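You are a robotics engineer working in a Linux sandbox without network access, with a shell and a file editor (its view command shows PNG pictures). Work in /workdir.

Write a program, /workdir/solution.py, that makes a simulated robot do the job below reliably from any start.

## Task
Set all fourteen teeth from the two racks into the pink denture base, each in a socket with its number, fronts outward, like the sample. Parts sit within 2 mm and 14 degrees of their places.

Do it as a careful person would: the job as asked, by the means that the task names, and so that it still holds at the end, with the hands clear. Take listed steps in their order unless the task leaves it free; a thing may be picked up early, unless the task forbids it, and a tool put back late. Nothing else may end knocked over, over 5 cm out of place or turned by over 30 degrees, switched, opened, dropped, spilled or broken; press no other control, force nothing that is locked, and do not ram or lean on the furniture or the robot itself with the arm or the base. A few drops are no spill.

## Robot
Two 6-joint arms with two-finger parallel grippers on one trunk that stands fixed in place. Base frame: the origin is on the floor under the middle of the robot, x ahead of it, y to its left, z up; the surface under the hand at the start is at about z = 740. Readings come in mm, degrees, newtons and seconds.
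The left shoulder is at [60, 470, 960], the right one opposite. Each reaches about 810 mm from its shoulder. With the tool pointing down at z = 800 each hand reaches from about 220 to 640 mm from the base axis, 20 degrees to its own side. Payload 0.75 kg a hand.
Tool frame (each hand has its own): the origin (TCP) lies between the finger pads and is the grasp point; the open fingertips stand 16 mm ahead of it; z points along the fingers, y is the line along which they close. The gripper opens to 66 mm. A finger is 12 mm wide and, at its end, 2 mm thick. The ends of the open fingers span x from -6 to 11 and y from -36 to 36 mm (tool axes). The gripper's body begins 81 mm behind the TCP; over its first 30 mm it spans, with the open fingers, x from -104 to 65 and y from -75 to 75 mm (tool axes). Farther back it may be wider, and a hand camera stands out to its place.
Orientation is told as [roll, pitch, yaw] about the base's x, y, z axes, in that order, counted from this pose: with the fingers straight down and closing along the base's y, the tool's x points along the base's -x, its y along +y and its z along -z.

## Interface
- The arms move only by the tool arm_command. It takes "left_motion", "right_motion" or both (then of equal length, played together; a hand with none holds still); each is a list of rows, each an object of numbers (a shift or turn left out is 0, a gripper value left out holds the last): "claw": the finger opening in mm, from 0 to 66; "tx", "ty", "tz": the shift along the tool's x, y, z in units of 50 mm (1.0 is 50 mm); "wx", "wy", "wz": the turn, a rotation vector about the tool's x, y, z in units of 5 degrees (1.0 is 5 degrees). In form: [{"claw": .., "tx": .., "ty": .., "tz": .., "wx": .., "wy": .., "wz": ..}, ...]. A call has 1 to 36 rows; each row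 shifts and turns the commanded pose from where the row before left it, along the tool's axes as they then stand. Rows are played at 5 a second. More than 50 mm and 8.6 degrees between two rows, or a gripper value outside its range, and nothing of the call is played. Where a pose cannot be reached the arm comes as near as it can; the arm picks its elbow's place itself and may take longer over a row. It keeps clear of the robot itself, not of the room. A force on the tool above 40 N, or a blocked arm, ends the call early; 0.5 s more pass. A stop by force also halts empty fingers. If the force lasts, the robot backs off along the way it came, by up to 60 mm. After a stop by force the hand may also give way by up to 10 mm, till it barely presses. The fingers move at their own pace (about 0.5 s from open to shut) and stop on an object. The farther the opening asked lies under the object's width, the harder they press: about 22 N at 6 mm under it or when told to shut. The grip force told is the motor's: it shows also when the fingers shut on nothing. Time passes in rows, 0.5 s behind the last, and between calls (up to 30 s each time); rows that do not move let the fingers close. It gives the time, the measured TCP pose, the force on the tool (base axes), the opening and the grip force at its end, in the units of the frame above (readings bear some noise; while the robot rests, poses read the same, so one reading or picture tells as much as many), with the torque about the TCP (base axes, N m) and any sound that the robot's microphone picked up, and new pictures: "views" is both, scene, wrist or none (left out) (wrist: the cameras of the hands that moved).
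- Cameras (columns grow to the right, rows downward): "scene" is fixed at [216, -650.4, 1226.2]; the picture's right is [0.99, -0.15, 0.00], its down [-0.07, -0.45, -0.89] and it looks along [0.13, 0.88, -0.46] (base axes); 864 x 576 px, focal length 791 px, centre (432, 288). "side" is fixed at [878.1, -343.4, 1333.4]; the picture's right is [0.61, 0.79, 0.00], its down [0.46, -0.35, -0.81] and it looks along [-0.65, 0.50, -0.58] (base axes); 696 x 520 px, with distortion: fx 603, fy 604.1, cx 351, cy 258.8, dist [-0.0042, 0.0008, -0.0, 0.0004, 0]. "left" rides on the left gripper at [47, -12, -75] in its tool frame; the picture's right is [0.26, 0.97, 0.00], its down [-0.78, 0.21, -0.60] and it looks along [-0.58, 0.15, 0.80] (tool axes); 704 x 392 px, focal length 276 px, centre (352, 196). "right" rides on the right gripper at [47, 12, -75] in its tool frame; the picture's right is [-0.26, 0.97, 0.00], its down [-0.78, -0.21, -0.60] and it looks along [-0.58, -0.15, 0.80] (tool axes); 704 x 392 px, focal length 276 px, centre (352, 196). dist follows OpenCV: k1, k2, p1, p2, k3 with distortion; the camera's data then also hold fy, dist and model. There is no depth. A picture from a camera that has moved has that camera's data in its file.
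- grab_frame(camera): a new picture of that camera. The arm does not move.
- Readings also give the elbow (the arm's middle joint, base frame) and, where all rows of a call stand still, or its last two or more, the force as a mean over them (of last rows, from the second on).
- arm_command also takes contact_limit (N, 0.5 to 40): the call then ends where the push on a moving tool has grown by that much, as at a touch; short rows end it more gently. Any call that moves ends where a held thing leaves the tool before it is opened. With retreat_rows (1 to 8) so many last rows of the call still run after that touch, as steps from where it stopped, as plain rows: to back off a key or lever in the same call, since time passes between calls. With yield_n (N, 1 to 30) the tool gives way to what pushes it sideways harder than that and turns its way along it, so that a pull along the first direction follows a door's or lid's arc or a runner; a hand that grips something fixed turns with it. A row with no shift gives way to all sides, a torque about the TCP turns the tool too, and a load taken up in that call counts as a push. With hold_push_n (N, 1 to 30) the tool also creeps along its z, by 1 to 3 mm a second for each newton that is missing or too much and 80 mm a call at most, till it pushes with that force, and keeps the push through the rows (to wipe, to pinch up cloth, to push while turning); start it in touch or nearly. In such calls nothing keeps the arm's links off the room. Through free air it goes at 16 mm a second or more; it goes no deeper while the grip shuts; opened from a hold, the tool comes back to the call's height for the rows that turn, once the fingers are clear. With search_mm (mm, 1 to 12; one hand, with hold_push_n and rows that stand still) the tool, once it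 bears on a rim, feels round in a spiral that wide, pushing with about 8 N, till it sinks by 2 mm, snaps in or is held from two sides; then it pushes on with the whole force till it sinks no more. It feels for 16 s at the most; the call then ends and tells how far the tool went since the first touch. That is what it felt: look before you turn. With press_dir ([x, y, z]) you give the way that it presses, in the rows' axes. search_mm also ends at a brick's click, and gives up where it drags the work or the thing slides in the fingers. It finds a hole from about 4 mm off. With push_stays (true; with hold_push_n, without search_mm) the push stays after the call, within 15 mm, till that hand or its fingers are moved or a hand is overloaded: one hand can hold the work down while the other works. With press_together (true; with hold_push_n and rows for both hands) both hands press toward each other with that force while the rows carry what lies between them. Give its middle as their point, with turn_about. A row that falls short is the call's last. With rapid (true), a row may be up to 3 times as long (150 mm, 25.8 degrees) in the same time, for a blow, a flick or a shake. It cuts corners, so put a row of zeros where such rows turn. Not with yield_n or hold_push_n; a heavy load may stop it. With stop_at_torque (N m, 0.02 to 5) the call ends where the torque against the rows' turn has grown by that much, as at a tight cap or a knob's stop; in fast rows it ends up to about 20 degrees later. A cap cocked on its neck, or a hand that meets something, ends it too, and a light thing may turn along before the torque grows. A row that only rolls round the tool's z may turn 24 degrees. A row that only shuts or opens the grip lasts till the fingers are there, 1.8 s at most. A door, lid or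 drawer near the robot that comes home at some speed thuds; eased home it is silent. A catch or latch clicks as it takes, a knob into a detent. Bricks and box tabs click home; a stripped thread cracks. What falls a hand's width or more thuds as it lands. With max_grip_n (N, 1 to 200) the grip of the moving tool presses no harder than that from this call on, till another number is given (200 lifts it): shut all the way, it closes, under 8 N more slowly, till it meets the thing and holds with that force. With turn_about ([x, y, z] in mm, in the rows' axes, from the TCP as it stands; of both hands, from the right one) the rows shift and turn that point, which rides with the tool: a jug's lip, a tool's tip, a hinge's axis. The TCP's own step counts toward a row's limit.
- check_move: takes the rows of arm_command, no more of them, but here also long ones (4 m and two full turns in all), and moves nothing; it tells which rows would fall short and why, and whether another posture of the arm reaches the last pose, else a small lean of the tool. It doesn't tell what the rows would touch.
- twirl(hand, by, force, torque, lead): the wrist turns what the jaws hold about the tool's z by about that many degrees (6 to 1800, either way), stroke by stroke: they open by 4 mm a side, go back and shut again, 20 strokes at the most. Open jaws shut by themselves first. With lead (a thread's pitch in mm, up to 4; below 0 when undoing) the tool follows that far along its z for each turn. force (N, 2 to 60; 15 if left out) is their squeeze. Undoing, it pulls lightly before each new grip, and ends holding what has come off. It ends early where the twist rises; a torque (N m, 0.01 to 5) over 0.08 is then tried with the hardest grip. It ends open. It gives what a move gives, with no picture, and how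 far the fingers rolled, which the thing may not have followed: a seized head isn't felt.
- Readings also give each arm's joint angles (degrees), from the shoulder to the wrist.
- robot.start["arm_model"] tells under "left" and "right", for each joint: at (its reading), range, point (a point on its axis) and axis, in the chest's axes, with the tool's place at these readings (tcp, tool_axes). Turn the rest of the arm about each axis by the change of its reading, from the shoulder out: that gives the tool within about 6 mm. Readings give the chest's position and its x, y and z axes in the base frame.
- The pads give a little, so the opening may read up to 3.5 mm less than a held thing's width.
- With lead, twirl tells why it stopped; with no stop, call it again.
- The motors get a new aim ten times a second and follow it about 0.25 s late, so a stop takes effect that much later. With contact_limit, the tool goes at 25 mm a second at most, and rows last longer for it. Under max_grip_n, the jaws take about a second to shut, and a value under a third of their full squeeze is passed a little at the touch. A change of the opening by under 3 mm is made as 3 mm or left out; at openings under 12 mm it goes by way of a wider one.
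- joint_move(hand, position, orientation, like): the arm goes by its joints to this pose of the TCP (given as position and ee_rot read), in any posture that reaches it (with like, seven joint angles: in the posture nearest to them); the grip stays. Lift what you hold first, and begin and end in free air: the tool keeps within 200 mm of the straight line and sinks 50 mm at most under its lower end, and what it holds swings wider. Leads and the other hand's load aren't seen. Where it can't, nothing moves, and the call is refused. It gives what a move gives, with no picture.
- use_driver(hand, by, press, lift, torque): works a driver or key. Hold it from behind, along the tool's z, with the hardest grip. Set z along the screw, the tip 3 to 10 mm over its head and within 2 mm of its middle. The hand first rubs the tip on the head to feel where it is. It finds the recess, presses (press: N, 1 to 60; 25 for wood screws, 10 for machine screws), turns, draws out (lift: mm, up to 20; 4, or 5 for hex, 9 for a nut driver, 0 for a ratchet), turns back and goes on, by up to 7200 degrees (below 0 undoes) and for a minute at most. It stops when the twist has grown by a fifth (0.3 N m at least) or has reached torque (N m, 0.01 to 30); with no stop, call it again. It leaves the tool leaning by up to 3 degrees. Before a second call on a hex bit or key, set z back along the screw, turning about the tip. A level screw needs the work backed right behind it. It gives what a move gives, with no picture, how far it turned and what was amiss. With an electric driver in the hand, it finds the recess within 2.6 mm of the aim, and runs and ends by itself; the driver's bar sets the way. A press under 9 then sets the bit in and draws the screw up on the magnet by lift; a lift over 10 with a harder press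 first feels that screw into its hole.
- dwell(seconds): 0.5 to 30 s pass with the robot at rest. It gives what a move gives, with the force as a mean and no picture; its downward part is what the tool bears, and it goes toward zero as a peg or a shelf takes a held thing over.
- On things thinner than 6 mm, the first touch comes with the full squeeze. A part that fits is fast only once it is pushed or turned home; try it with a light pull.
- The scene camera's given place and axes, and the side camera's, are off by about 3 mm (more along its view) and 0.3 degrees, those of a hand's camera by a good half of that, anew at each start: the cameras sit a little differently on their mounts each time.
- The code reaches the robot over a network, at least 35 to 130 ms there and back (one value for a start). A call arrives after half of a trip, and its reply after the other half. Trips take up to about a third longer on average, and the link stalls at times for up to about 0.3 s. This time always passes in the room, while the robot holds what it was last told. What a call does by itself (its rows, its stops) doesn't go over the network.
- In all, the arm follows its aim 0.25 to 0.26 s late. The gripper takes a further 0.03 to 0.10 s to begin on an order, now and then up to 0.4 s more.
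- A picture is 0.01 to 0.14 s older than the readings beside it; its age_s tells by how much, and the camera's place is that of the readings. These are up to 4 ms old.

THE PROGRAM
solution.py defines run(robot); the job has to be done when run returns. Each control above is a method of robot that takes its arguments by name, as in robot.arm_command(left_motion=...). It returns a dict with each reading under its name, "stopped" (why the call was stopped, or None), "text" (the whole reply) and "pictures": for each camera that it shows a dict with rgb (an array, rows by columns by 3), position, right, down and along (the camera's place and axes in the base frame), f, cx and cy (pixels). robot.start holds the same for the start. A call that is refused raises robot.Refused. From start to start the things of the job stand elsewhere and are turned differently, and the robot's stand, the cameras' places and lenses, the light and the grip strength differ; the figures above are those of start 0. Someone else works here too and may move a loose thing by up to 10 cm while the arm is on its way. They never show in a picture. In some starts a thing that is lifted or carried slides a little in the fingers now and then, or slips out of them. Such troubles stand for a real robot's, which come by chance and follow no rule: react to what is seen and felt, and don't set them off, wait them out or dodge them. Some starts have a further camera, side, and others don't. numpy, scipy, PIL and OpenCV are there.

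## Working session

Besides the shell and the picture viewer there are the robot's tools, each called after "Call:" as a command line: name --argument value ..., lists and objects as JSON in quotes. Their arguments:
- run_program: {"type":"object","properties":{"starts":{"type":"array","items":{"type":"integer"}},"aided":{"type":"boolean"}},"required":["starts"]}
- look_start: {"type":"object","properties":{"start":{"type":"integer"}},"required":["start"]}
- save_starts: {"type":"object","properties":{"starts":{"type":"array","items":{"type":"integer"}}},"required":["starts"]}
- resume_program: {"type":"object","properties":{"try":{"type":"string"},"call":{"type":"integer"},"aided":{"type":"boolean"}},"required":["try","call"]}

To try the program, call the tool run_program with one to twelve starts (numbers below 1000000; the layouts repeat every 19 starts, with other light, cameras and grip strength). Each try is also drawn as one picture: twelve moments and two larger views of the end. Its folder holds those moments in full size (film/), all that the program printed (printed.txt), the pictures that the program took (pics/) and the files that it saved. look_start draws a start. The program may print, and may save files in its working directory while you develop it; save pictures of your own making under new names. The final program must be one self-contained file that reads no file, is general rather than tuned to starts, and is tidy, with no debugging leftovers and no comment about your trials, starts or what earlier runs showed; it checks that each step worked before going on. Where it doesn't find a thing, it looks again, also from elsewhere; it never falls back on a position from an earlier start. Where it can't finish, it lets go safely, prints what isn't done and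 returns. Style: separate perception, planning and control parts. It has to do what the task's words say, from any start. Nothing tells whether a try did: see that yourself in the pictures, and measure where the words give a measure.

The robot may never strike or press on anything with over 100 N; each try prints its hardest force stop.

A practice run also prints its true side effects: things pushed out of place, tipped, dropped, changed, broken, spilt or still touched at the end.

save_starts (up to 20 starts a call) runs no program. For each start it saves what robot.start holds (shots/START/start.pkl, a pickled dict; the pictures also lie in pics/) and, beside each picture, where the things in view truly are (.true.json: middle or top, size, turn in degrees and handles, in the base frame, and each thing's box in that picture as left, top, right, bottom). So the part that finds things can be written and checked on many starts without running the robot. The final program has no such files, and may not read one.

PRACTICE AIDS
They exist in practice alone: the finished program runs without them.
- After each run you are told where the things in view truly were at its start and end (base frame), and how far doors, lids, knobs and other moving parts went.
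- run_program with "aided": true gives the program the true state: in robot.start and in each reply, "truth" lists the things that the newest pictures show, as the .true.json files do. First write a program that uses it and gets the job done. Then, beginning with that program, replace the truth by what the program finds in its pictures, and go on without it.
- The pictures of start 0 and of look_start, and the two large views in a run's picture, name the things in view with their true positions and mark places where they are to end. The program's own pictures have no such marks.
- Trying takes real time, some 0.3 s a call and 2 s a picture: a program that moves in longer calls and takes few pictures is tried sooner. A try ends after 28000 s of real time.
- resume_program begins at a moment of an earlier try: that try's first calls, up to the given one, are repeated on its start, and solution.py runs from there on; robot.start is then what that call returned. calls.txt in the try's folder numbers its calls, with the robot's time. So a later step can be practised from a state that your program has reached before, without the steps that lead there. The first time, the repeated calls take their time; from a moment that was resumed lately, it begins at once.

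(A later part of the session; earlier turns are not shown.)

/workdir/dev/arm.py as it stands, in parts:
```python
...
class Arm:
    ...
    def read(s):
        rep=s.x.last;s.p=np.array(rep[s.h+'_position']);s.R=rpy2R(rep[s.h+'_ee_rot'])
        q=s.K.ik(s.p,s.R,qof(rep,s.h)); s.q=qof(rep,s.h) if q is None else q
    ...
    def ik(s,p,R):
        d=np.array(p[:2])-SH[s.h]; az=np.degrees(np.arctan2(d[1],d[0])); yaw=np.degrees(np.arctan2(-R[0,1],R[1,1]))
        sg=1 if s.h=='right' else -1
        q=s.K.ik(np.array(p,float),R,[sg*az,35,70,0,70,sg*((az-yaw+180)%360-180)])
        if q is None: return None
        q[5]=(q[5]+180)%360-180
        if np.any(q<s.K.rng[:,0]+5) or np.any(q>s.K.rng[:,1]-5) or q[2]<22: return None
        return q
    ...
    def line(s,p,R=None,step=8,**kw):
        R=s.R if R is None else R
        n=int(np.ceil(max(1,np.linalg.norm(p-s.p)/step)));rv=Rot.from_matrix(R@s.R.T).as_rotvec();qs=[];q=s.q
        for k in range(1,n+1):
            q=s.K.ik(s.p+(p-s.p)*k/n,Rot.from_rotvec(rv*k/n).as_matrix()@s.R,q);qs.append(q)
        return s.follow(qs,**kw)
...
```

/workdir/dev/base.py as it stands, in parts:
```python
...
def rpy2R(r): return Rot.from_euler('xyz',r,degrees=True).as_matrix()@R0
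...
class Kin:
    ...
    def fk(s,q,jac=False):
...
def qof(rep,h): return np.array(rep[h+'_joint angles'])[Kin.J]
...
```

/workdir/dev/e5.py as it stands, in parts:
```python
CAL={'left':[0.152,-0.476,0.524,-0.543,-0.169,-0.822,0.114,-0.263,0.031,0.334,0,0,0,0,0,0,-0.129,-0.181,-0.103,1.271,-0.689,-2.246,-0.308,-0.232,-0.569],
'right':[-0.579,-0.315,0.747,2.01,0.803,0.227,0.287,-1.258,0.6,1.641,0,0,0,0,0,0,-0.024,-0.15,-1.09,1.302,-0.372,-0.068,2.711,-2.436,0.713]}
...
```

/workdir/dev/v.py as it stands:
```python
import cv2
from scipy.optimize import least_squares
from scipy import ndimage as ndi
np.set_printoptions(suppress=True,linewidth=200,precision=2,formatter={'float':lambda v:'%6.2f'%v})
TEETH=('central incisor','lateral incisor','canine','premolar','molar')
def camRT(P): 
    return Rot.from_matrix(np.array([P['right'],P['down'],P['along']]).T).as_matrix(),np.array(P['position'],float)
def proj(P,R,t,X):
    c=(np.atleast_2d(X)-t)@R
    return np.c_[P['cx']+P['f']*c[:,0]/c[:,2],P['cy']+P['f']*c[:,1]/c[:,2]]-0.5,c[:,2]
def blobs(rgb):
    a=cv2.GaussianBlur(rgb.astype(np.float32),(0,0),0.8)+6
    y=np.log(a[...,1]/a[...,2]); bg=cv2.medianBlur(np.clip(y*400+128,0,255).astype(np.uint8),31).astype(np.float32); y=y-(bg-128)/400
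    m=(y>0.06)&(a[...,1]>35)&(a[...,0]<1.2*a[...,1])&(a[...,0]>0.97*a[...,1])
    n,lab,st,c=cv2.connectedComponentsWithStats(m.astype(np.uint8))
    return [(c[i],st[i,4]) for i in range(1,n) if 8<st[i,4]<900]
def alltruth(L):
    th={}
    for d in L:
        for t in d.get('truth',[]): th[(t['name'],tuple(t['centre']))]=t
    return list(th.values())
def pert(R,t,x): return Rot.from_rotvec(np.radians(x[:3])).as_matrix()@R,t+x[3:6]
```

Call:
run_program --starts '[0,7]' --aided true

```text
start 0: the program ran to its end; ended at 333 s after 262 calls; force stops 0; side effects: none; picture: runs/008_start0/film.png
truly, at the start (base frame, mm): pink denture base middle [324.0, 70.0, 772.0], turned -43.0 degrees; central incisor middle [329.0, -31.0, 749.0], turned 78.0 degrees; lateral incisor middle [514.0, -11.0, 748.0], turned -126.0 degrees; canine middle [606.0, 56.0, 749.0], turned 53.0 degrees; premolar middle [378.0, 210.0, 748.0], turned 68.0 degrees; premolar middle [376.0, 165.0, 748.0], turned 129.0 degrees; molar middle [492.0, 230.0, 748.0], turned -69.0 degrees; molar middle [561.0, 237.0, 748.0], turned 3.0 degrees; central incisor middle [420.0, 49.0, 749.0], turned -174.0 degrees; lateral incisor middle [461.0, -101.0, 748.0], turned 70.0 degrees; canine middle [503.0, 125.0, 749.0], turned 90.0 degrees; premolar middle [363.0, -132.0, 748.0], turned -72.0 degrees; premolar middle [472.0, 37.0, 748.0], turned -15.0 degrees; molar middle [429.0, 115.0, 748.0], turned 7.0 degrees; molar middle [472.0, -170.0, 748.0], turned -104.0 degrees; dial middle [580.0, 310.0, 788.0], turned to 0.0 degrees (shut 0.0, open 355.0)
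truly, at the end (base frame, mm): pink denture base middle [324.0, 70.0, 772.0], turned -43.0 degrees; central incisor middle [329.0, -31.0, 749.0], turned 78.0 degrees; lateral incisor middle [514.0, -11.0, 748.0], turned -126.0 degrees; canine middle [606.0, 56.0, 749.0], turned 53.0 degrees; premolar middle [378.0, 210.0, 748.0], turned 68.0 degrees; premolar middle [376.0, 165.0, 748.0], turned 129.0 degrees; molar middle [492.0, 230.0, 748.0], turned -69.0 degrees; molar middle [561.0, 237.0, 748.0], turned 3.0 degrees; central incisor middle [420.0, 49.0, 749.0], turned -174.0 degrees; lateral incisor middle [461.0, -101.0, 748.0], turned 70.0 degrees; canine middle [503.0, 125.0, 749.0], turned 90.0 degrees; premolar middle [363.0, -132.0, 748.0], turned -72.0 degrees; premolar middle [472.0, 37.0, 748.0], turned -15.0 degrees; molar middle [429.0, 115.0, 748.0], turned 7.0 degrees; molar middle [472.0, -170.0, 748.0], turned -104.0 degrees; dial middle [580.0, 310.0, 788.0], turned to 0.0 degrees (shut 0.0, open 355.0)
truly, parts that move: dial turns from 0 (shut) to 355 (open) degrees: 0 at the start, 0 to 0 on the way, 0 at the end; kitchen scale tare button slides from 0 (shut) to 2 (open) mm: -0 at the start, -0 to -0 on the way, -0 at the end

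start 7: the program ran to its end; ended at 333 s after 262 calls; force stops 0; side effects: none; picture: runs/008_start7/film.png
truly, at the start (base frame, mm): pink denture base middle [387.0, 53.0, 772.0], turned 8.0 degrees; central incisor middle [375.0, 200.0, 749.0], turned 111.0 degrees; lateral incisor middle [504.0, 112.0, 748.0], turned 15.0 degrees; canine middle [467.0, 349.0, 749.0], turned -27.0 degrees; premolar middle [366.0, -74.0, 748.0], turned 87.0 degrees; premolar middle [392.0, 343.0, 748.0], turned 2.0 degrees; molar middle [414.0, 139.0, 748.0], turned 127.0 degrees; molar middle [626.0, 210.0, 748.0], turned 123.0 degrees; central incisor middle [365.0, -165.0, 749.0], turned -136.0 degrees; lateral incisor middle [356.0, -118.0, 748.0], turned -109.0 degrees; canine middle [316.0, -117.0, 749.0], turned -94.0 degrees; premolar middle [471.0, -127.0, 748.0], turned 48.0 degrees; premolar middle [491.0, -63.0, 748.0], turned -67.0 degrees; molar middle [279.0, 24.0, 748.0], turned 159.0 degrees; molar middle [490.0, 73.0, 748.0], turned 136.0 degrees; tooth rack middle [420.0, -100.0, 746.0], turned -90.0 degrees
truly, at the end (base frame, mm): pink denture base middle [387.0, 53.0, 772.0], turned 8.0 degrees; central incisor middle [375.0, 200.0, 749.0], turned 111.0 degrees; lateral incisor middle [504.0, 112.0, 748.0], turned 15.0 degrees; canine middle [467.0, 349.0, 749.0], turned -27.0 degrees; premolar middle [366.0, -74.0, 748.0], turned 87.0 degrees; premolar middle [392.0, 343.0, 748.0], turned 2.0 degrees; molar middle [414.0, 139.0, 748.0], turned 127.0 degrees; molar middle [626.0, 210.0, 748.0], turned 123.0 degrees; central incisor middle [365.0, -165.0, 749.0], turned -136.0 degrees; lateral incisor middle [356.0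, -118.0, 748.0], turned -109.0 degrees; canine middle [316.0, -117.0, 749.0], turned -94.0 degrees; premolar middle [471.0, -127.0, 748.0], turned 48.0 degrees; premolar middle [491.0, -63.0, 748.0], turned -67.0 degrees; molar middle [279.0, 24.0, 748.0], turned 159.0 degrees; molar middle [490.0, 73.0, 748.0], turned 136.0 degrees; dial middle [580.0, 310.0, 788.0], turned to 0.0 degrees (shut 0.0, open 355.0)
truly, parts that move: dial turns from 0 (shut) to 355 (open) degrees: 0 at the start, 0 to 0 on the way, 0 at the end
```

```bash
cd /workdir; cat > dev/b3.py <<'E'
exec(open('dev/base.py').read());exec(open('dev/v.py').read())
W=np.full((2*330,3*500,3),255,np.uint8)
for s in(0,7):
  D=pickle.load(open(f'runs/008_start{s}/d.pkl','rb'))
  for h in('left','right'):
    E=[d for d in D if d['h']==h and d['k']>0]
    dq=np.array([d['dq'] for d in E]);mv=np.array([d['q1']-d['q'] for d in E]);ho=np.array([d['hold'] for d in E]);r=np.array([d['r'] for d in E])
    for j in range(6):
        m=np.abs(dq[:,j])>.15;e=(mv-dq)[:,j]
        print(s,h,j,'pos %.2f neg %.2f sd %.2f'%(e[m&(dq[:,j]>0)].mean(),e[m&(dq[:,j]<0)].mean(),np.sqrt(e[m&(dq[:,j]>0)].var()/2+e[m&(dq[:,j]<0)].var()/2)),'hold1/2 %.2f %.2f'%tuple((e*np.sign(dq[:,j]))[m&(ho==k)].mean() for k in(1,2)),'idle rms by r',np.array([np.sqrt((mv[(dq[:,j]==0)&(r==rr),j]**2).mean()) for rr in(400,520,575,640,560)]))
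        for a,b,rr in zip(dq[:,j],mv[:,j],r): cv2.circle(W,(int(250+j%3*500+a*200),int(165+j//3*330-b*200)),2,{400:(255,0,0),520:(0,160,0),575:(0,0,255),640:(0,0,0),560:(200,0,200)}[rr],-1)
        cv2.line(W,(90+j%3*500,325+j//3*330),(410+j%3*500,5+j//3*330),(150,150,150))
    z=[d for d in E if d['k']%10==0];print('zero rows',np.sqrt(np.mean([(d['p1']-d['p'])**2 for d in z],0)),'idle',np.sqrt(np.mean([(d['p1']-d['p'])**2 for d in E if d['k']%10==5],0)))
cv2.imwrite('out/a.png',W)
E
python3 dev/b3.py
```

```text
0 left 0 pos 0.02 neg 0.05 sd 0.10 hold1/2 -0.03 -0.02 idle rms by r [  0.03   0.04   0.03   0.04   0.02]
0 left 1 pos -0.17 neg 0.07 sd 0.18 hold1/2 -0.18 -0.12 idle rms by r [  0.03   0.04   0.08   0.05   0.03]
0 left 2 pos -0.01 neg -0.13 sd 0.27 hold1/2 -0.06 0.15 idle rms by r [  0.05   0.22   0.40   0.21   0.10]
0 left 3 pos -0.02 neg 0.04 sd 0.17 hold1/2 -0.06 -0.01 idle rms by r [  0.06   0.06   0.03   0.08   0.16]
0 left 4 pos 0.14 neg 0.08 sd 0.30 hold1/2 -0.01 0.01 idle rms by r [  0.07   0.13   0.19   0.22   0.12]
0 left 5 pos -0.05 neg 0.03 sd 0.16 hold1/2 -0.06 -0.02 idle rms by r [  0.10   0.05   0.06   0.09   0.10]
zero rows [  0.14   0.07   0.17] idle [  0.13   0.12   0.63]
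0 right 0 pos 0.05 neg 0.07 sd 0.10 hold1/2 -0.05 -0.02 idle rms by r [  0.03   0.02   0.03   0.05   0.05]
0 right 1 pos 0.00 neg -0.20 sd 0.26 hold1/2 -0.01 0.13 idle rms by r [  0.03   0.05   0.14   0.06   0.04]
0 right 2 pos -0.31 neg -0.31 sd 0.34 hold1/2 -0.25 -0.16 idle rms by r [  0.04   0.11   0.96   0.50   0.23]
0 right 3 pos -0.13 neg -0.13 sd 0.15 hold1/2 -0.02 -0.07 idle rms by r [  0.08   0.06   0.11   0.12   0.23]
0 right 4 pos 0.18 neg 0.07 sd 0.26 hold1/2 0.02 -0.02 idle rms by r [  0.07   0.12   0.60   0.38   0.12]
0 right 5 pos 0.00 neg 0.05 sd 0.19 hold1/2 -0.04 -0.02 idle rms by r [  0.12   0.10   0.06   0.10   0.21]
zero rows [  0.31   0.17   0.20] idle [  0.45   0.25   2.79]
7 left 0 pos 0.06 neg 0.05 sd 0.08 hold1/2 -0.04 0.01 idle rms by r [  0.03   0.02   0.02   0.02   0.03]
7 left 1 pos -0.18 neg -0.02 sd 0.20 hold1/2 -0.13 -0.12 idle rms by r [  0.04   0.03   0.20   0.07   0.04]
7 left 2 pos 0.05 neg -0.02 sd 0.31 hold1/2 -0.06 0.12 idle rms by r [  0.05   0.09   0.49   0.21   0.09]
7 left 3 pos 0.02 neg -0.03 sd 0.13 hold1/2 -0.01 0.05 idle rms by r [  0.07   0.04   0.09   0.10   0.13]
7 left 4 pos 0.05 neg -0.01 sd 0.22 hold1/2 0.01 0.04 idle rms by r [  0.10   0.17   0.37   0.21   0.13]
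7 left 5 pos 0.03 neg 0.15 sd 0.14 hold1/2 -0.10 -0.05 idle rms by r [  0.11   0.09   0.07   0.09   0.14]
zero rows [  0.23   0.16   0.92] idle [  0.16   0.14   1.26]
7 right 0 pos 0.02 neg 0.07 sd 0.10 hold1/2 -0.04 -0.03 idle rms by r [  0.04   0.04   0.02   0.02   0.04]
7 right 1 pos 0.10 neg 0.12 sd 0.26 hold1/2 -0.03 -0.03 idle rms by r [  0.03   0.05   0.30   0.10   0.07]
7 right 2 pos -0.53 neg -0.31 sd 0.40 hold1/2 -0.50 -0.43 idle rms by r [  0.07   0.15   1.03   0.94   0.78]
7 right 3 pos -0.16 neg -0.15 sd 0.16 hold1/2 -0.02 -0.11 idle rms by r [  0.05   0.12   0.08   0.11   0.30]
7 right 4 pos 0.10 neg 0.20 sd 0.29 hold1/2 -0.13 -0.09 idle rms by r [  0.10   0.15   0.64   0.40   0.25]
7 right 5 pos -0.00 neg 0.12 sd 0.18 hold1/2 -0.12 -0.04 idle rms by r [  0.10   0.07   0.05   0.12   0.19]
zero rows [  0.37   0.18   1.58] idle [  1.23   0.36   4.49]
```

View /workdir/out/a.png

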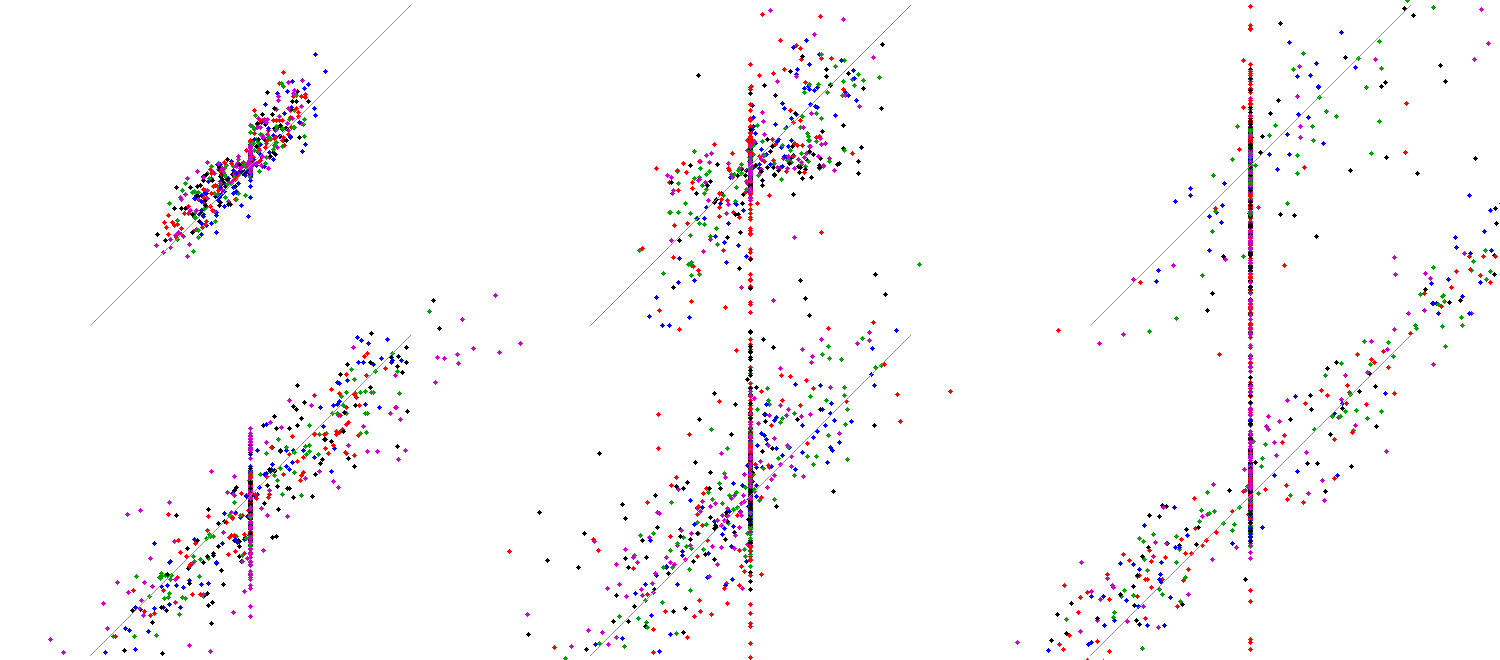

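```bash
cd /workdir; cat > dev/b3.py <<'E'
exec(open('dev/base.py').read());exec(open('dev/v.py').read())
for s in(0,7):
  D=pickle.load(open(f'runs/008_start{s}/d.pkl','rb'));L=pickle.load(open(f'runs/008_start{s}/log.pkl','rb'))
  for h in('left','right'):
    K=Kin(L[0]['arm_model'][h],np.array([0,0,960.]))
    for rr in (400,520,575,640,560):
        E=[d for d in D if d['h']==h and d['k']>0 and d['r']==rr and d['k']%10]
        J=K.fk(E[0]['q'],True)[2];J[3:]*=180/np.pi;Ji=np.linalg.inv(J);C=Ji@np.diag([.25]*3+[.0225]*3)@Ji.T
        band=np.array([.15,1.2,.4,.15,.27,.12])
        dq=np.array([d['dq'] for d in E]);mv=np.array([d['q1']-d['q'] for d in E])
        def f(x):
            c=dq+np.sign(dq)*band+x[:6];b=band+x[6:];q=c-np.clip(c,-b,b);c=dq+x[:6];q=np.clip(q,c-b,c+b)
            return np.r_[((q-mv)/np.sqrt(np.diag(C))).ravel(),x/.5]
        r=least_squares(f,np.zeros(12));print(s,h,rr,'q2 %.0f'%E[0]['q'][2],'bias',r.x[:6],'band',band+r.x[6:],'cart',J@r.x[:6])
print(L[1]['text'][:300]);print(L[2]['text'][:300])
E
python3 dev/b3.py
```

```text
0 left 400 q2 103 bias [  0.01  -0.09   0.04  -0.05   0.04   0.05] band [  0.12   1.13   0.34   0.10   0.27   0.15] cart [ -0.24   0.20   0.45   0.03  -0.03   0.02]
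0 left 520 q2 66 bias [  0.11  -0.03  -0.22  -0.06   0.15   0.06] band [  0.20   1.29   0.40   0.14   0.31   0.18] cart [  0.13  -0.93   1.35   0.01  -0.11  -0.06]
0 left 575 q2 36 bias [  0.10  -0.06   0.28  -0.08  -0.03   0.02] band [  0.12   1.20   0.29   0.22   0.14   0.16] cart [ -1.01  -0.37  -0.85   0.15   0.13  -0.08]
0 left 640 q2 52 bias [  0.03  -0.29  -0.18   0.03   0.21  -0.02] band [  0.15   1.24   0.20   0.08   0.15   0.14] cart [  0.12  -0.49   4.12  -0.13  -0.23  -0.04]
0 left 560 q2 68 bias [ -0.02  -0.25  -0.09   0.18   0.03  -0.15] band [  0.13   1.19   0.33   0.23   0.22   0.09] cart [  0.22  -0.53   2.68  -0.27  -0.13  -0.05]
0 right 400 q2 103 bias [  0.04  -0.09  -0.04  -0.04  -0.01   0.00] band [  0.12   0.99   0.35   0.15   0.21   0.10] cart [  0.28   0.27   0.81   0.02  -0.14   0.05]
0 right 520 q2 66 bias [ -0.01  -0.15   0.00  -0.06   0.07   0.00] band [  0.15   1.20   0.41   0.15   0.15   0.13] cart [  0.04  -0.30   1.37  -0.02  -0.10   0.00]
0 right 575 q2 37 bias [  0.05   0.01  -0.54  -0.08   0.31  -0.03] band [  0.15   1.01   0.08   0.11   0.00   0.19] cart [  0.60   0.53   2.72   0.02  -0.24   0.08]
0 right 640 q2 52 bias [  0.11  -0.05  -0.21  -0.15   0.15   0.05] band [  0.15   1.18   0.61   0.09   0.32   0.16] cart [  0.03   0.87   1.78  -0.07  -0.16   0.08]
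0 right 560 q2 68 bias [  0.14  -0.02  -0.36  -0.33   0.15   0.19] band [  0.12   1.15   0.45   0.12   0.19   0.07] cart [  0.55   0.71   1.62  -0.21  -0.22   0.13]
7 left 400 q2 103 bias [  0.04  -0.10   0.07   0.02  -0.04   0.11] band [  0.15   1.18   0.43   0.08   0.17   0.18] cart [ -0.33  -0.26   0.35  -0.04  -0.05   0.07]
7 left 520 q2 66 bias [  0.09  -0.09  -0.06  -0.06   0.01   0.07] band [  0.13   1.32   0.35   0.15   0.23   0.17] cart [  0.04  -0.68   1.10  -0.00  -0.15  -0.03]
7 left 575 q2 36 bias [  0.04   0.11   0.08   0.01   0.03   0.09] band [  0.16   1.05   0.29   0.13   0.18   0.19] cart [ -0.64  -0.24  -1.56   0.08   0.21   0.05]
7 left 640 q2 52 bias [  0.04  -0.24  -0.17  -0.06   0.11   0.12] band [  0.14   1.40   0.38   0.12   0.18   0.18] cart [  0.35  -0.48   3.57  -0.12  -0.26   0.06]
7 left 560 q2 68 bias [  0.06  -0.21   0.05   0.11   0.04   0.09] band [  0.12   1.41   0.30   0.05   0.24   0.16] cart [ -0.56  -0.63   1.55  -0.19  -0.07   0.07]
7 right 400 q2 103 bias [ -0.03  -0.03  -0.09  -0.04   0.03  -0.02] band [  0.15   1.02   0.40   0.08   0.22   0.16] cart [  0.53  -0.09   0.64   0.01  -0.09   0.01]
7 right 520 q2 66 bias [  0.04   0.09  -0.21  -0.07   0.02   0.05] band [  0.15   1.25   0.27   0.14   0.24   0.18] cart [  0.69   0.47   0.28  -0.02  -0.12   0.01]
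7 right 575 q2 37 bias [  0.04   0.09  -0.20  -0.12   0.08   0.07] band [  0.14   1.21   0.60   0.16   0.42   0.19] cart [  0.27   0.13   0.14  -0.10  -0.08  -0.03]
7 right 640 q2 51 bias [  0.05   0.18  -0.37  -0.19   0.44   0.04] band [  0.17   1.28   0.77   0.11   0.20   0.19] cart [ -0.14  -0.02  -0.13  -0.25   0.15   0.04]
7 right 560 q2 67 bias [  0.10   0.36  -0.40  -0.41   0.35   0.24] band [  0.18   1.13   0.80   0.13   0.14   0.10] cart [ -0.10   0.01  -1.98  -0.40   0.28   0.16]
time: 1.3
left_position: [329.8, 398.3, 943.0]
left_ee_rot: [0.4, 1.7, 0.1]
left_force: [8.1, -2.5, 0.3]
left_torque: [0.0, 0.22, 0.07]
left_width: 66.0
left_grasp_force: 0.2
left_joint angles: [14.8, -9.0, 0.0, 123.2, 0.1, 67.6, 14.9]
left_elbow: [70.9, 467.1, 1266.0]
right_position: [341.5, -95.2,
time: 3.2
left_position: [329.5, 399.1, 942.5]
left_ee_rot: [0.4, 1.7, 0.2]
left_force: [8.2, -2.3, -0.4]
left_torque: [0.03, 0.22, 0.07]
left_width: 66.0
left_grasp_force: 0.1
left_joint angles: [14.7, -9.1, 0.0, 123.5, 0.1, 67.4, 14.8]
left_elbow: [70.9, 467.1, 1266.0]
right_position: [329.4, -399
```

```bash
cd /workdir; ls shots/3/pics | head -20; python3 - <<'E'
import pickle,numpy as np,cv2
lay=pickle.load(open('out/lay.pkl','rb'))
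from collections import defaultdict
o=defaultdict(list)
for s,T in lay.items():
    for t in T:
        if t['name'] not in('central incisor','lateral incisor','canine','premolar','molar','pink denture base'): o[t['name']].append((s,[int(v) for v in t['centre']],t.get('yaw')))
for k,v in o.items(): print(k,v)
ims=[]
for s in(3,12,17,5):
    P=pickle.load(open(f'shots/{s}/start.pkl','rb'))['pictures']['side'];im=P['rgb'];im=(np.clip(im/np.percentile(im,99),0,1)**.8*255).astype(np.uint8).copy()
    R=np.array([P['right'],P['down'],P['along']])
    for t in lay[s]:
        if 'size' in t and max(t['size'])<25:
            c=R@(np.array(t['centre'])-P['position']);cv2.circle(im,(int(P['cx']+P['f']*c[0]/c[2]),int(P['cy']+P['f']*c[1]/c[2])),11,(255,0,255))
    ims.append(cv2.resize(im,(696,520)))
cv2.imwrite('out/a.png',np.vstack([np.hstack(ims[:2]),np.hstack(ims[2:])])[...,::-1])
E
```

```text
000_left.json
000_left.png
000_left.true.json
000_right.json
000_right.png
000_right.true.json
000_scene.json
000_scene.png
000_scene.true.json
000_side.json
000_side.png
000_side.true.json
dial [(0, [580, 310, 788], None)]
tooth rack [(1, [420, -100, 746], -90.0), (1, [420, 240, 746], -90.0), (2, [470, -150, 746], -90.0), (3, [562, -163, 746], -96.0), (4, [470, -150, 746], -90.0), (5, [470, -150, 746], -90.0), (6, [420, -100, 746], -90.0), (7, [420, -100, 746], -90.0), (8, [420, 190, 746], -90.0), (9, [470, -150, 746], -90.0), (10, [470, -150, 746], -90.0), (11, [470, -150, 746], -90.0), (12, [520, -150, 746], -90.0), (13, [420, 240, 746], -90.0), (14, [470, 190, 746], -90.0), (15, [420, -100, 746], -90.0), (16, [420, -100, 746], -90.0), (17, [520, -100, 746], -90.0), (18, [420, -150, 746], -90.0)]
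sample denture [(9, [458, -325, 760], -90.0), (17, [508, -275, 760], -90.0)]
```

View /workdir/out/a.png

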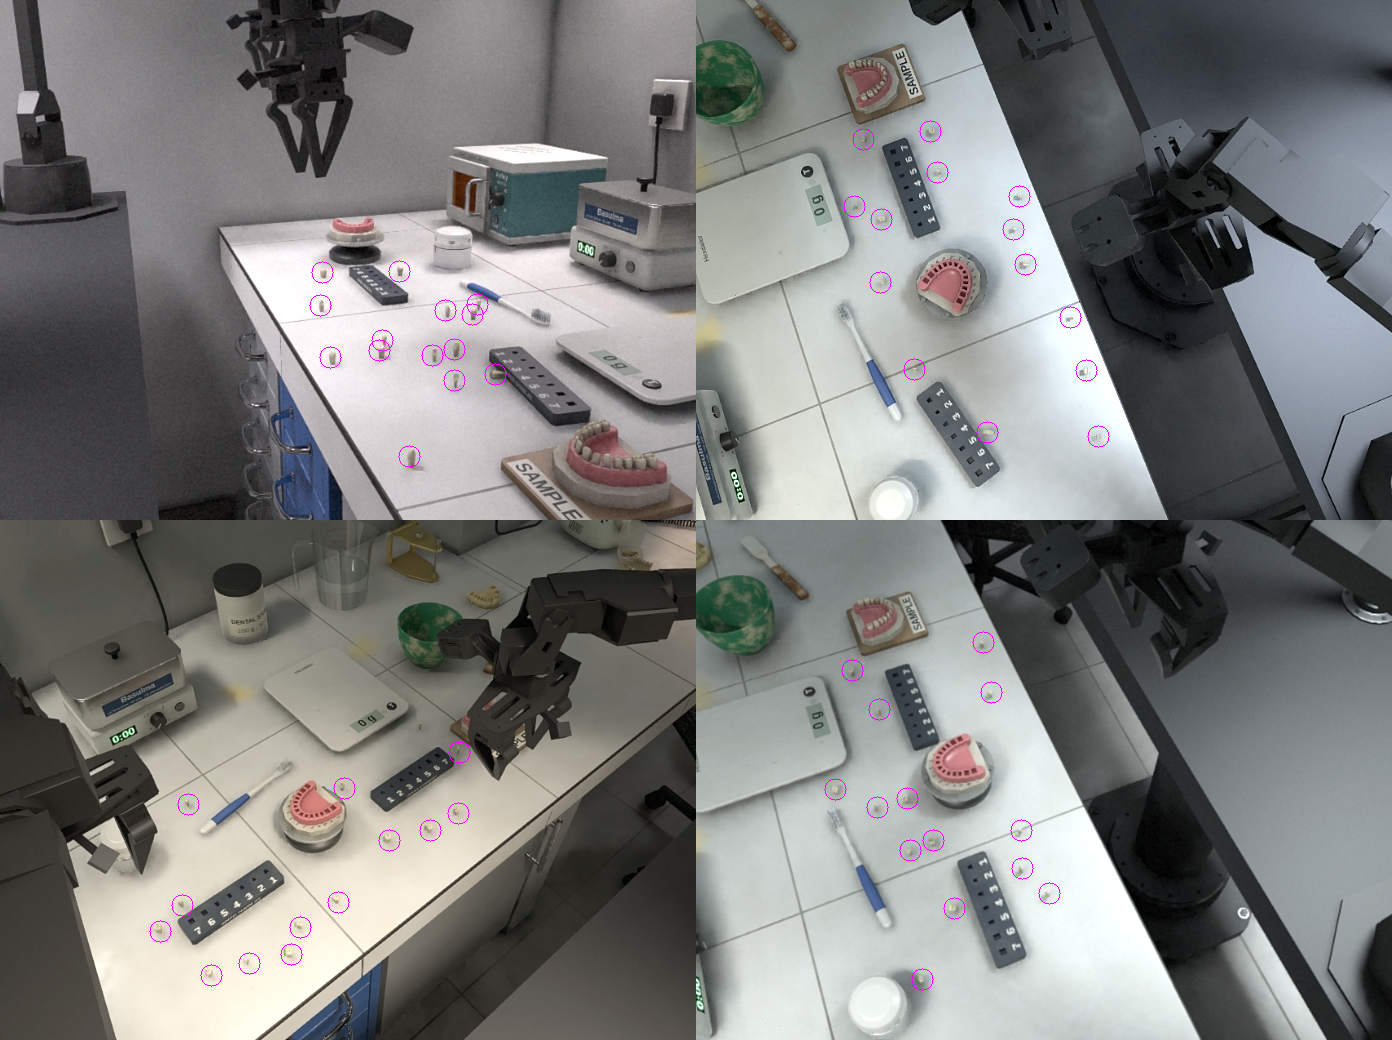

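```bash
cd /workdir; cat > dev/b4.py <<'E'
exec(open('dev/base.py').read());exec(open('dev/v.py').read());exec(open('dev/arm.py').read());exec(open('dev/e5.py').read())
L=pickle.load(open('runs/007_start0/log.pkl','rb'))
KK={h:Kin(L[0]['arm_model'][h],np.array([0,0,960.])) for h in CAL}
def tool(d,h):
    K=KK[h];x=np.array(CAL[h]);q=K.ik(np.array(d[h+'_position']),rpy2R(d[h+'_ee_rot']),qof(d,h));g=-K.fk(q,True)[2][2]*180/np.pi/500
    p,R=K.fk(q+x[:6]+np.r_[0,x[6:10]*g[1:5],0]);return p+x[22:25],R
def cam(d,P,h):
    x=np.array(CAL[h]);R,t=camRT(P);p0,R0_=np.array(d[h+'_position']),rpy2R(d[h+'_ee_rot']);p1,R1=tool(d,h)
    return R1@Rot.from_rotvec(np.radians(x[16:19])).as_matrix()@R0_.T@R,p1+R1@(R0_.T@(t-p0)+x[19:22])
if __name__=='__main__':
  def g(im,gain=3): return np.clip((im/255.*gain)**.7*255,0,255).astype(np.uint8)
  ims=[]
  for i in (178,182,186,190):
    d=L[i-1];P=L[i]['pictures']['right'];Rc,tc=cam(d,P,'right');p,R=tool(d,'left');im=cv2.resize(g(P['rgb']),None,fx=1.1,fy=1.1)
    print(i,R.T@(tc-p))
    for z in(16,0,-20,-40):
        for a,b,c in(((-30,0,z),(30,0,z),(255,0,0)),((0,-30,z),(0,30,z),(0,255,0))):
            u=proj(P,Rc,tc,np.linspace(a,b,7)@R.T+p)[0]*1.1
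            for k,v in enumerate(u): cv2.circle(im,tuple(int(w) for w in v),4 if k>3 else 2,c,-1)
    ims.append(im)
  a=np.vstack([np.hstack(ims[:2]),np.hstack(ims[2:])])
  ims=[cv2.resize(g(L[i]['pictures']['left']['rgb'][110:300,180:520],2),(774,432),interpolation=cv2.INTER_CUBIC) for i in [[k for k,d in enumerate(L) if d['tag']=='over'][0],[k for k,d in enumerate(L) if d['tag']=='lift'][4]]]
  cv2.imwrite('out/a.png',np.vstack([a,np.hstack(ims)])[...,::-1])
E
python3 dev/b4.py
```

```text
178 [  3.87  45.87  29.85]
182 [-37.58  26.31  28.78]
186 [-41.51 -18.17  27.41]
190 [ -2.77 -47.38  27.90]
```

View /workdir/out/a.png

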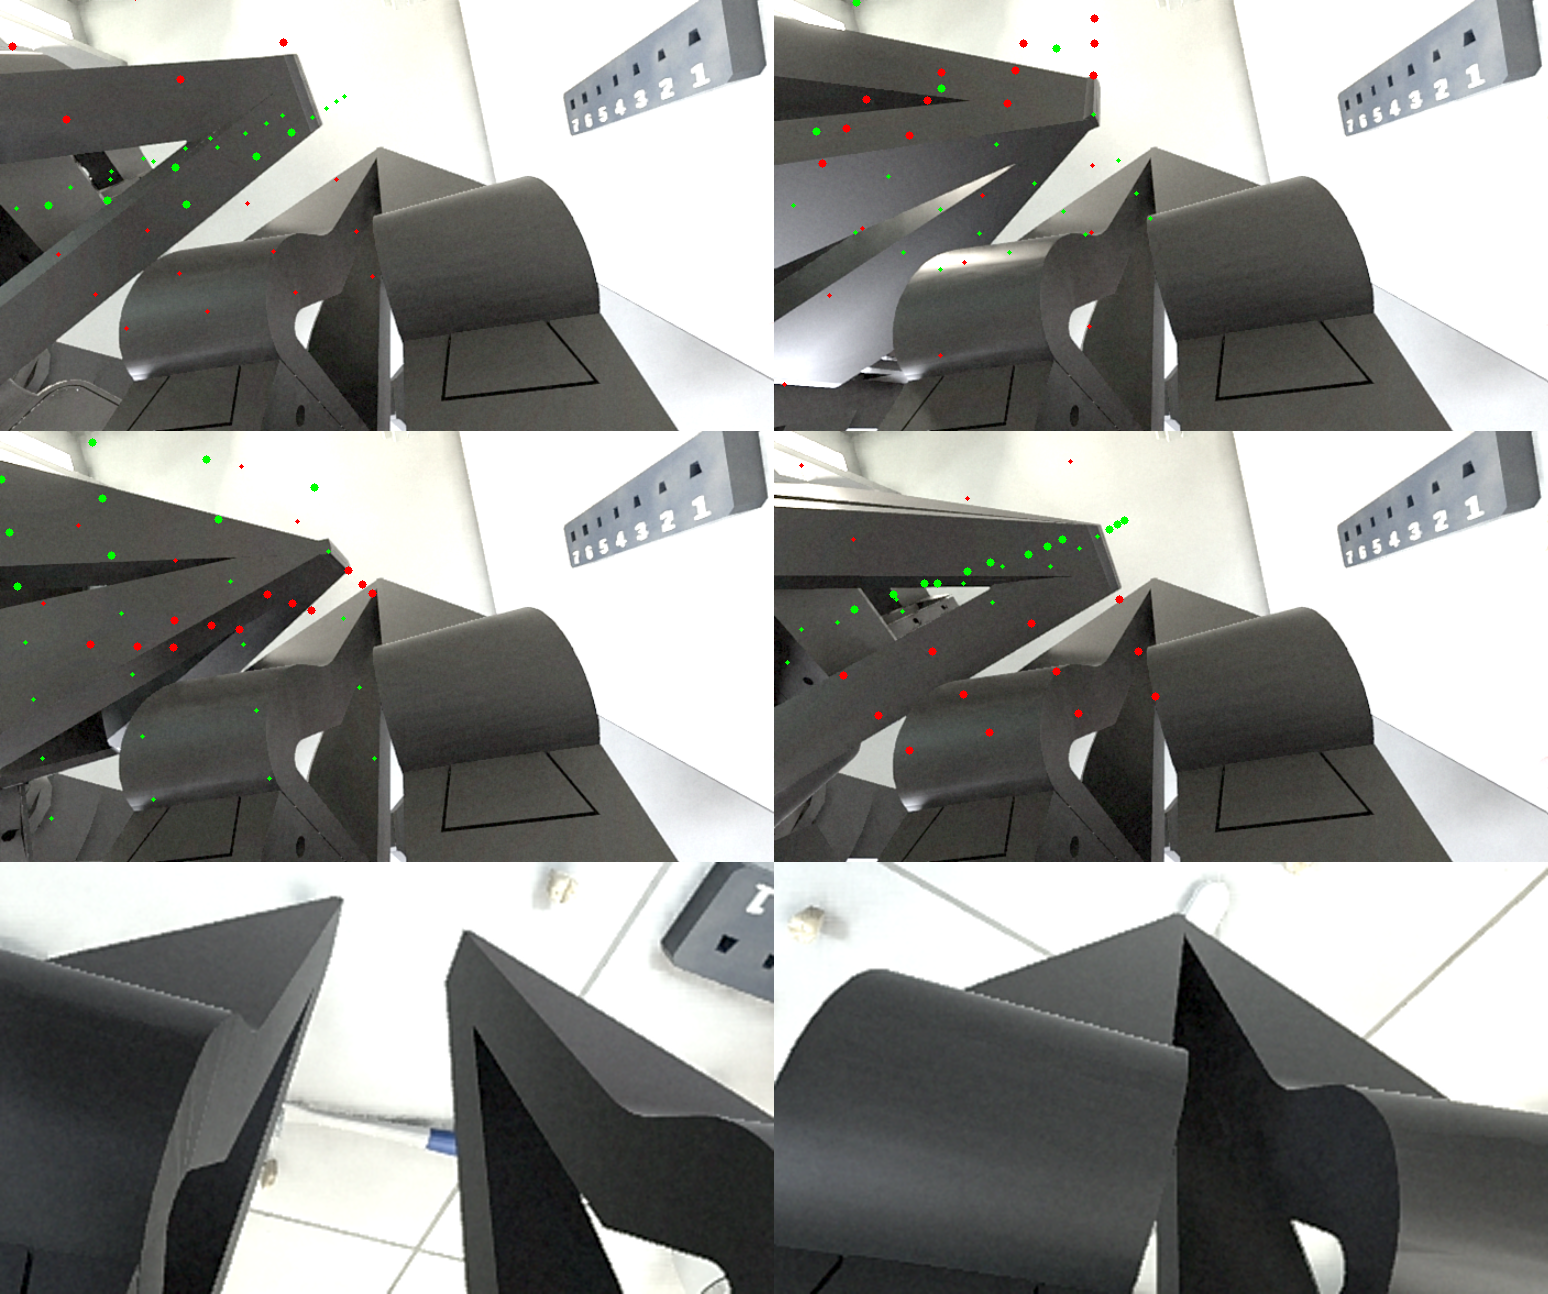

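```bash
cd /workdir; cat > dev/b5.py <<'E'
exec(open('dev/base.py').read());exec(open('dev/v.py').read())
V=[]
def add(key,d,P,h):
    R,t=camRT(P);p0,R0_=np.array(d[h+'_position']),rpy2R(d[h+'_ee_rot'])
    V.append(dict(key=key,h=h,w=d[h+'_width'],R=R0_.T@R,t=R0_.T@(t-p0),P=P,F=np.log(cv2.GaussianBlur(P['rgb'].astype(np.float32).mean(2),(0,0),.6)+40),G=cv2.GaussianBlur(P['rgb'].astype(np.float32).mean(2),(0,0),.6)))
for s in range(19):
    d=pickle.load(open(f'shots/{s}/start.pkl','rb'))
    for h in('left','right'): add((s,h),d,d['pictures'][h],h)
L=pickle.load(open('runs/007_start0/log.pkl','rb'))
for d in L:
    if d['tag'] in('over',) or (d['tag']=='lift' and d[d['hand']+'_width']<.5): add((0,d['hand']),d,d['pictures'][d['hand']],d['hand'])
for h in('left','right'):
    W=[v for v in V if v['h']==h];print(h,np.mean([v['t'] for v in W],0),np.std([v['t'] for v in W],0),Rot.from_matrix([v['R'] for v in W]).mean().as_matrix().T.round(4).tolist(),{round(v['P']['f'],1) for v in W},{v['w'] for v in W})
H=np.array([[10,0,16],[10,2,16],[-1.5,0,16],[19,1,-10],[19,16,-10],[-12,1,-10.]])
keys=sorted({v['key'] for v in V});M=np.zeros((len(keys),6))
def pj(v,H,m,sg): return proj(v['P'],*pert(v['R'],v['t'],m),(H+[0,v['w']/2,0])*[1,sg,1])[0]
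for it,rng in enumerate((10,8,5,3,2,2)):
    O=[]
    for v in V:
        m=M[keys.index(v['key'])]
        for sg in(1,-1):
            u=pj(v,H,m,sg);hull=cv2.convexHull(u.astype(np.float32),returnPoints=False)[:,0]
            for a,b in zip(hull,np.roll(hull,-1)):
                if min(a,b)>2 or (v['w']<1 and {a,b}!={1,4}): continue
                l=np.linalg.norm(u[b]-u[a]);k=int(min(8,l/2.5))
                if k<1: continue
                e=(u[b]-u[a])/l;n=np.array([e[1],-e[0]]);n*=np.sign(n@(u[a]-u.mean(0)));f=(np.arange(k)+1)/(k+1)*(0.8 if max(a,b)>2 else 1)
                if a>2: f=1-f
                c=u[a]+f[:,None]*(u[b]-u[a]);s=np.arange(-rng-1,rng+1.01,.25);g=c[:,None]+s[None,:,None]*n
                val=ndi.map_coordinates(v['G'],[g[...,1],g[...,0]],order=1);dd=val[:,6:]-val[:,:-6];j=dd.argmax(1);ok=dd.max(1)>20
                if ok.any(): O.append((v,sg,a,b,(c+s[3:-3][j][:,None]*n)[ok],n))
    fixed=np.ones(H.shape,bool);fixed[3:,2]=False;fixed[0,1]=False;fixed[2,1]=False
    def f(x,sel=None):
        H2=H.copy();H2[fixed]=x[:fixed.sum()];M2=x[fixed.sum():].reshape(-1,6);o=[]
        for v,sg,a,b,c,n in O:
            u=pj(v,H2,M2[keys.index(v['key'])],sg);e=u[b]-u[a];nn=np.array([e[1],-e[0]])/np.linalg.norm(e);o.append((c-u[a])@nn*np.sign(nn@n)/.3)
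        return np.r_[np.concatenate(o),(M2/[.2,.2,.2,1.5,1.5,1.5]).ravel(),(H2-H).ravel()/5]
    x0=np.r_[H[fixed],M.ravel()];nf=fixed.sum();r0=f(x0);Sp=np.zeros((len(r0),len(x0)),bool);Sp[:,:nf]=1;i=0
    for v,sg,a,b,c,n in O: k=keys.index(v['key']);Sp[i:i+len(c),nf+6*k:nf+6*k+6]=1;i+=len(c)
    Sp[i:i+M.size,nf:]=np.eye(M.size)
    r=least_squares(f,x0,jac_sparsity=Sp,loss='soft_l1',max_nfev=12,tr_options=dict(atol=1e-10,btol=1e-10,maxiter=500));H[fixed]=r.x[:nf];M=r.x[nf:].reshape(-1,6)
    print(it,i,np.median(np.abs(r.fun[:i]))*.3,H.round(2).tolist(),flush=True)
print(M.std(0),M.mean(0),[(k,M[keys.index(k)]) for k in((0,'left'),(0,'right'),(7,'left'))])
ims=[]
for v in (V[0],V[1],V[38],V[42],V[46],V[45]):
    im=cv2.resize((v['P']['rgb']/255.)**.6*255,None,fx=3,fy=3,interpolation=cv2.INTER_CUBIC).clip(0,255).astype(np.uint8)
    for sg in(1,-1): cv2.polylines(im,[cv2.convexHull(((pj(v,H,M[keys.index(v['key'])],sg)+.5)*3*16-8).astype(np.int32))],True,(255,0,0),1,cv2.LINE_AA,4)
    ims.append(im[330:700,680:1440])
cv2.imwrite('out/a.png',np.vstack([np.hstack(ims[i:i+2]) for i in(0,2,4)])[...,::-1])
E
time python3 dev/b5.py
```

```text
left [ 47.25 -12.84 -75.23] [  0.78   0.60   0.14] [[0.2564, 0.9666, 0.0002], [-0.7757, 0.2059, -0.5965], [-0.5766, 0.1528, 0.8026]] {276.2} {0.0, 65.9, 66.0, 66.1, 19.9, 20.2, 19.7}
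right [ 46.84  12.14 -75.80] [  0.46   0.54   0.15] [[-0.2557, 0.9668, 0.0], [-0.7759, -0.2052, -0.5965], [-0.5767, -0.1525, 0.8026]] {276.2} {0.0, 65.9, 66.0, 66.1, 19.9, 20.2}
0 2080 0.5143517471419033 [[9.73, 0.0, 15.66], [9.12, 2.17, 15.56], [-0.53, 0.0, 15.72], [19.0, 1.0, -10.0], [14.73, 15.63, -10.0], [-9.84, 2.47, -10.0]]
1 2263 0.26949605966992024 [[9.81, 0.0, 15.96], [8.71, 2.46, 15.25], [-0.41, 0.0, 15.94], [17.57, 2.46, -10.0], [12.55, 15.75, -10.0], [-8.49, 1.9, -10.0]]
2 2222 0.1659434017197737 [[9.69, 0.0, 15.98], [2.78, 11.48, 13.92], [-0.61, 0.0, 15.97], [13.12, 18.85, -10.0], [14.05, 14.28, -10.0], [-9.82, 2.49, -10.0]]
3 2192 0.17154757438460744 [[9.68, 0.0, 15.65], [2.78, 11.48, 13.92], [-0.66, 0.0, 15.62], [14.08, 13.94, -10.0], [14.05, 14.28, -10.0], [-9.89, 2.53, -10.0]]
4 2182 0.18206899614490055 [[9.69, 0.0, 15.64], [2.78, 11.48, 13.92], [-0.64, 0.0, 15.6], [14.08, 13.94, -10.0], [14.06, 14.03, -10.0], [-9.84, 2.51, -10.0]]
5 2185 0.215339307473945 [[9.7, 0.0, 15.66], [1.94, 12.85, 13.56], [-0.64, 0.0, 15.63], [13.93, 13.91, -10.0], [14.07, 14.06, -10.0], [-9.91, 2.54, -10.0]]
[  0.44   0.12   0.36   1.38   1.36   1.40] [ -0.02  -0.01  -0.02   0.07   0.46   0.04] [((0, 'left'), array([ -1.89,  -0.42,  -1.15,   2.09,  -3.60,  -1.48])), ((0, 'right'), array([  1.87,  -0.12,   1.48,   1.12,   4.93,   0.42])), ((7, 'left'), array([ -0.07,   0.10,  -0.09,  -0.88,   1.36,   0.47]))]
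real	0m16.636s
user	0m15.948s
sys	0m0.612s
```

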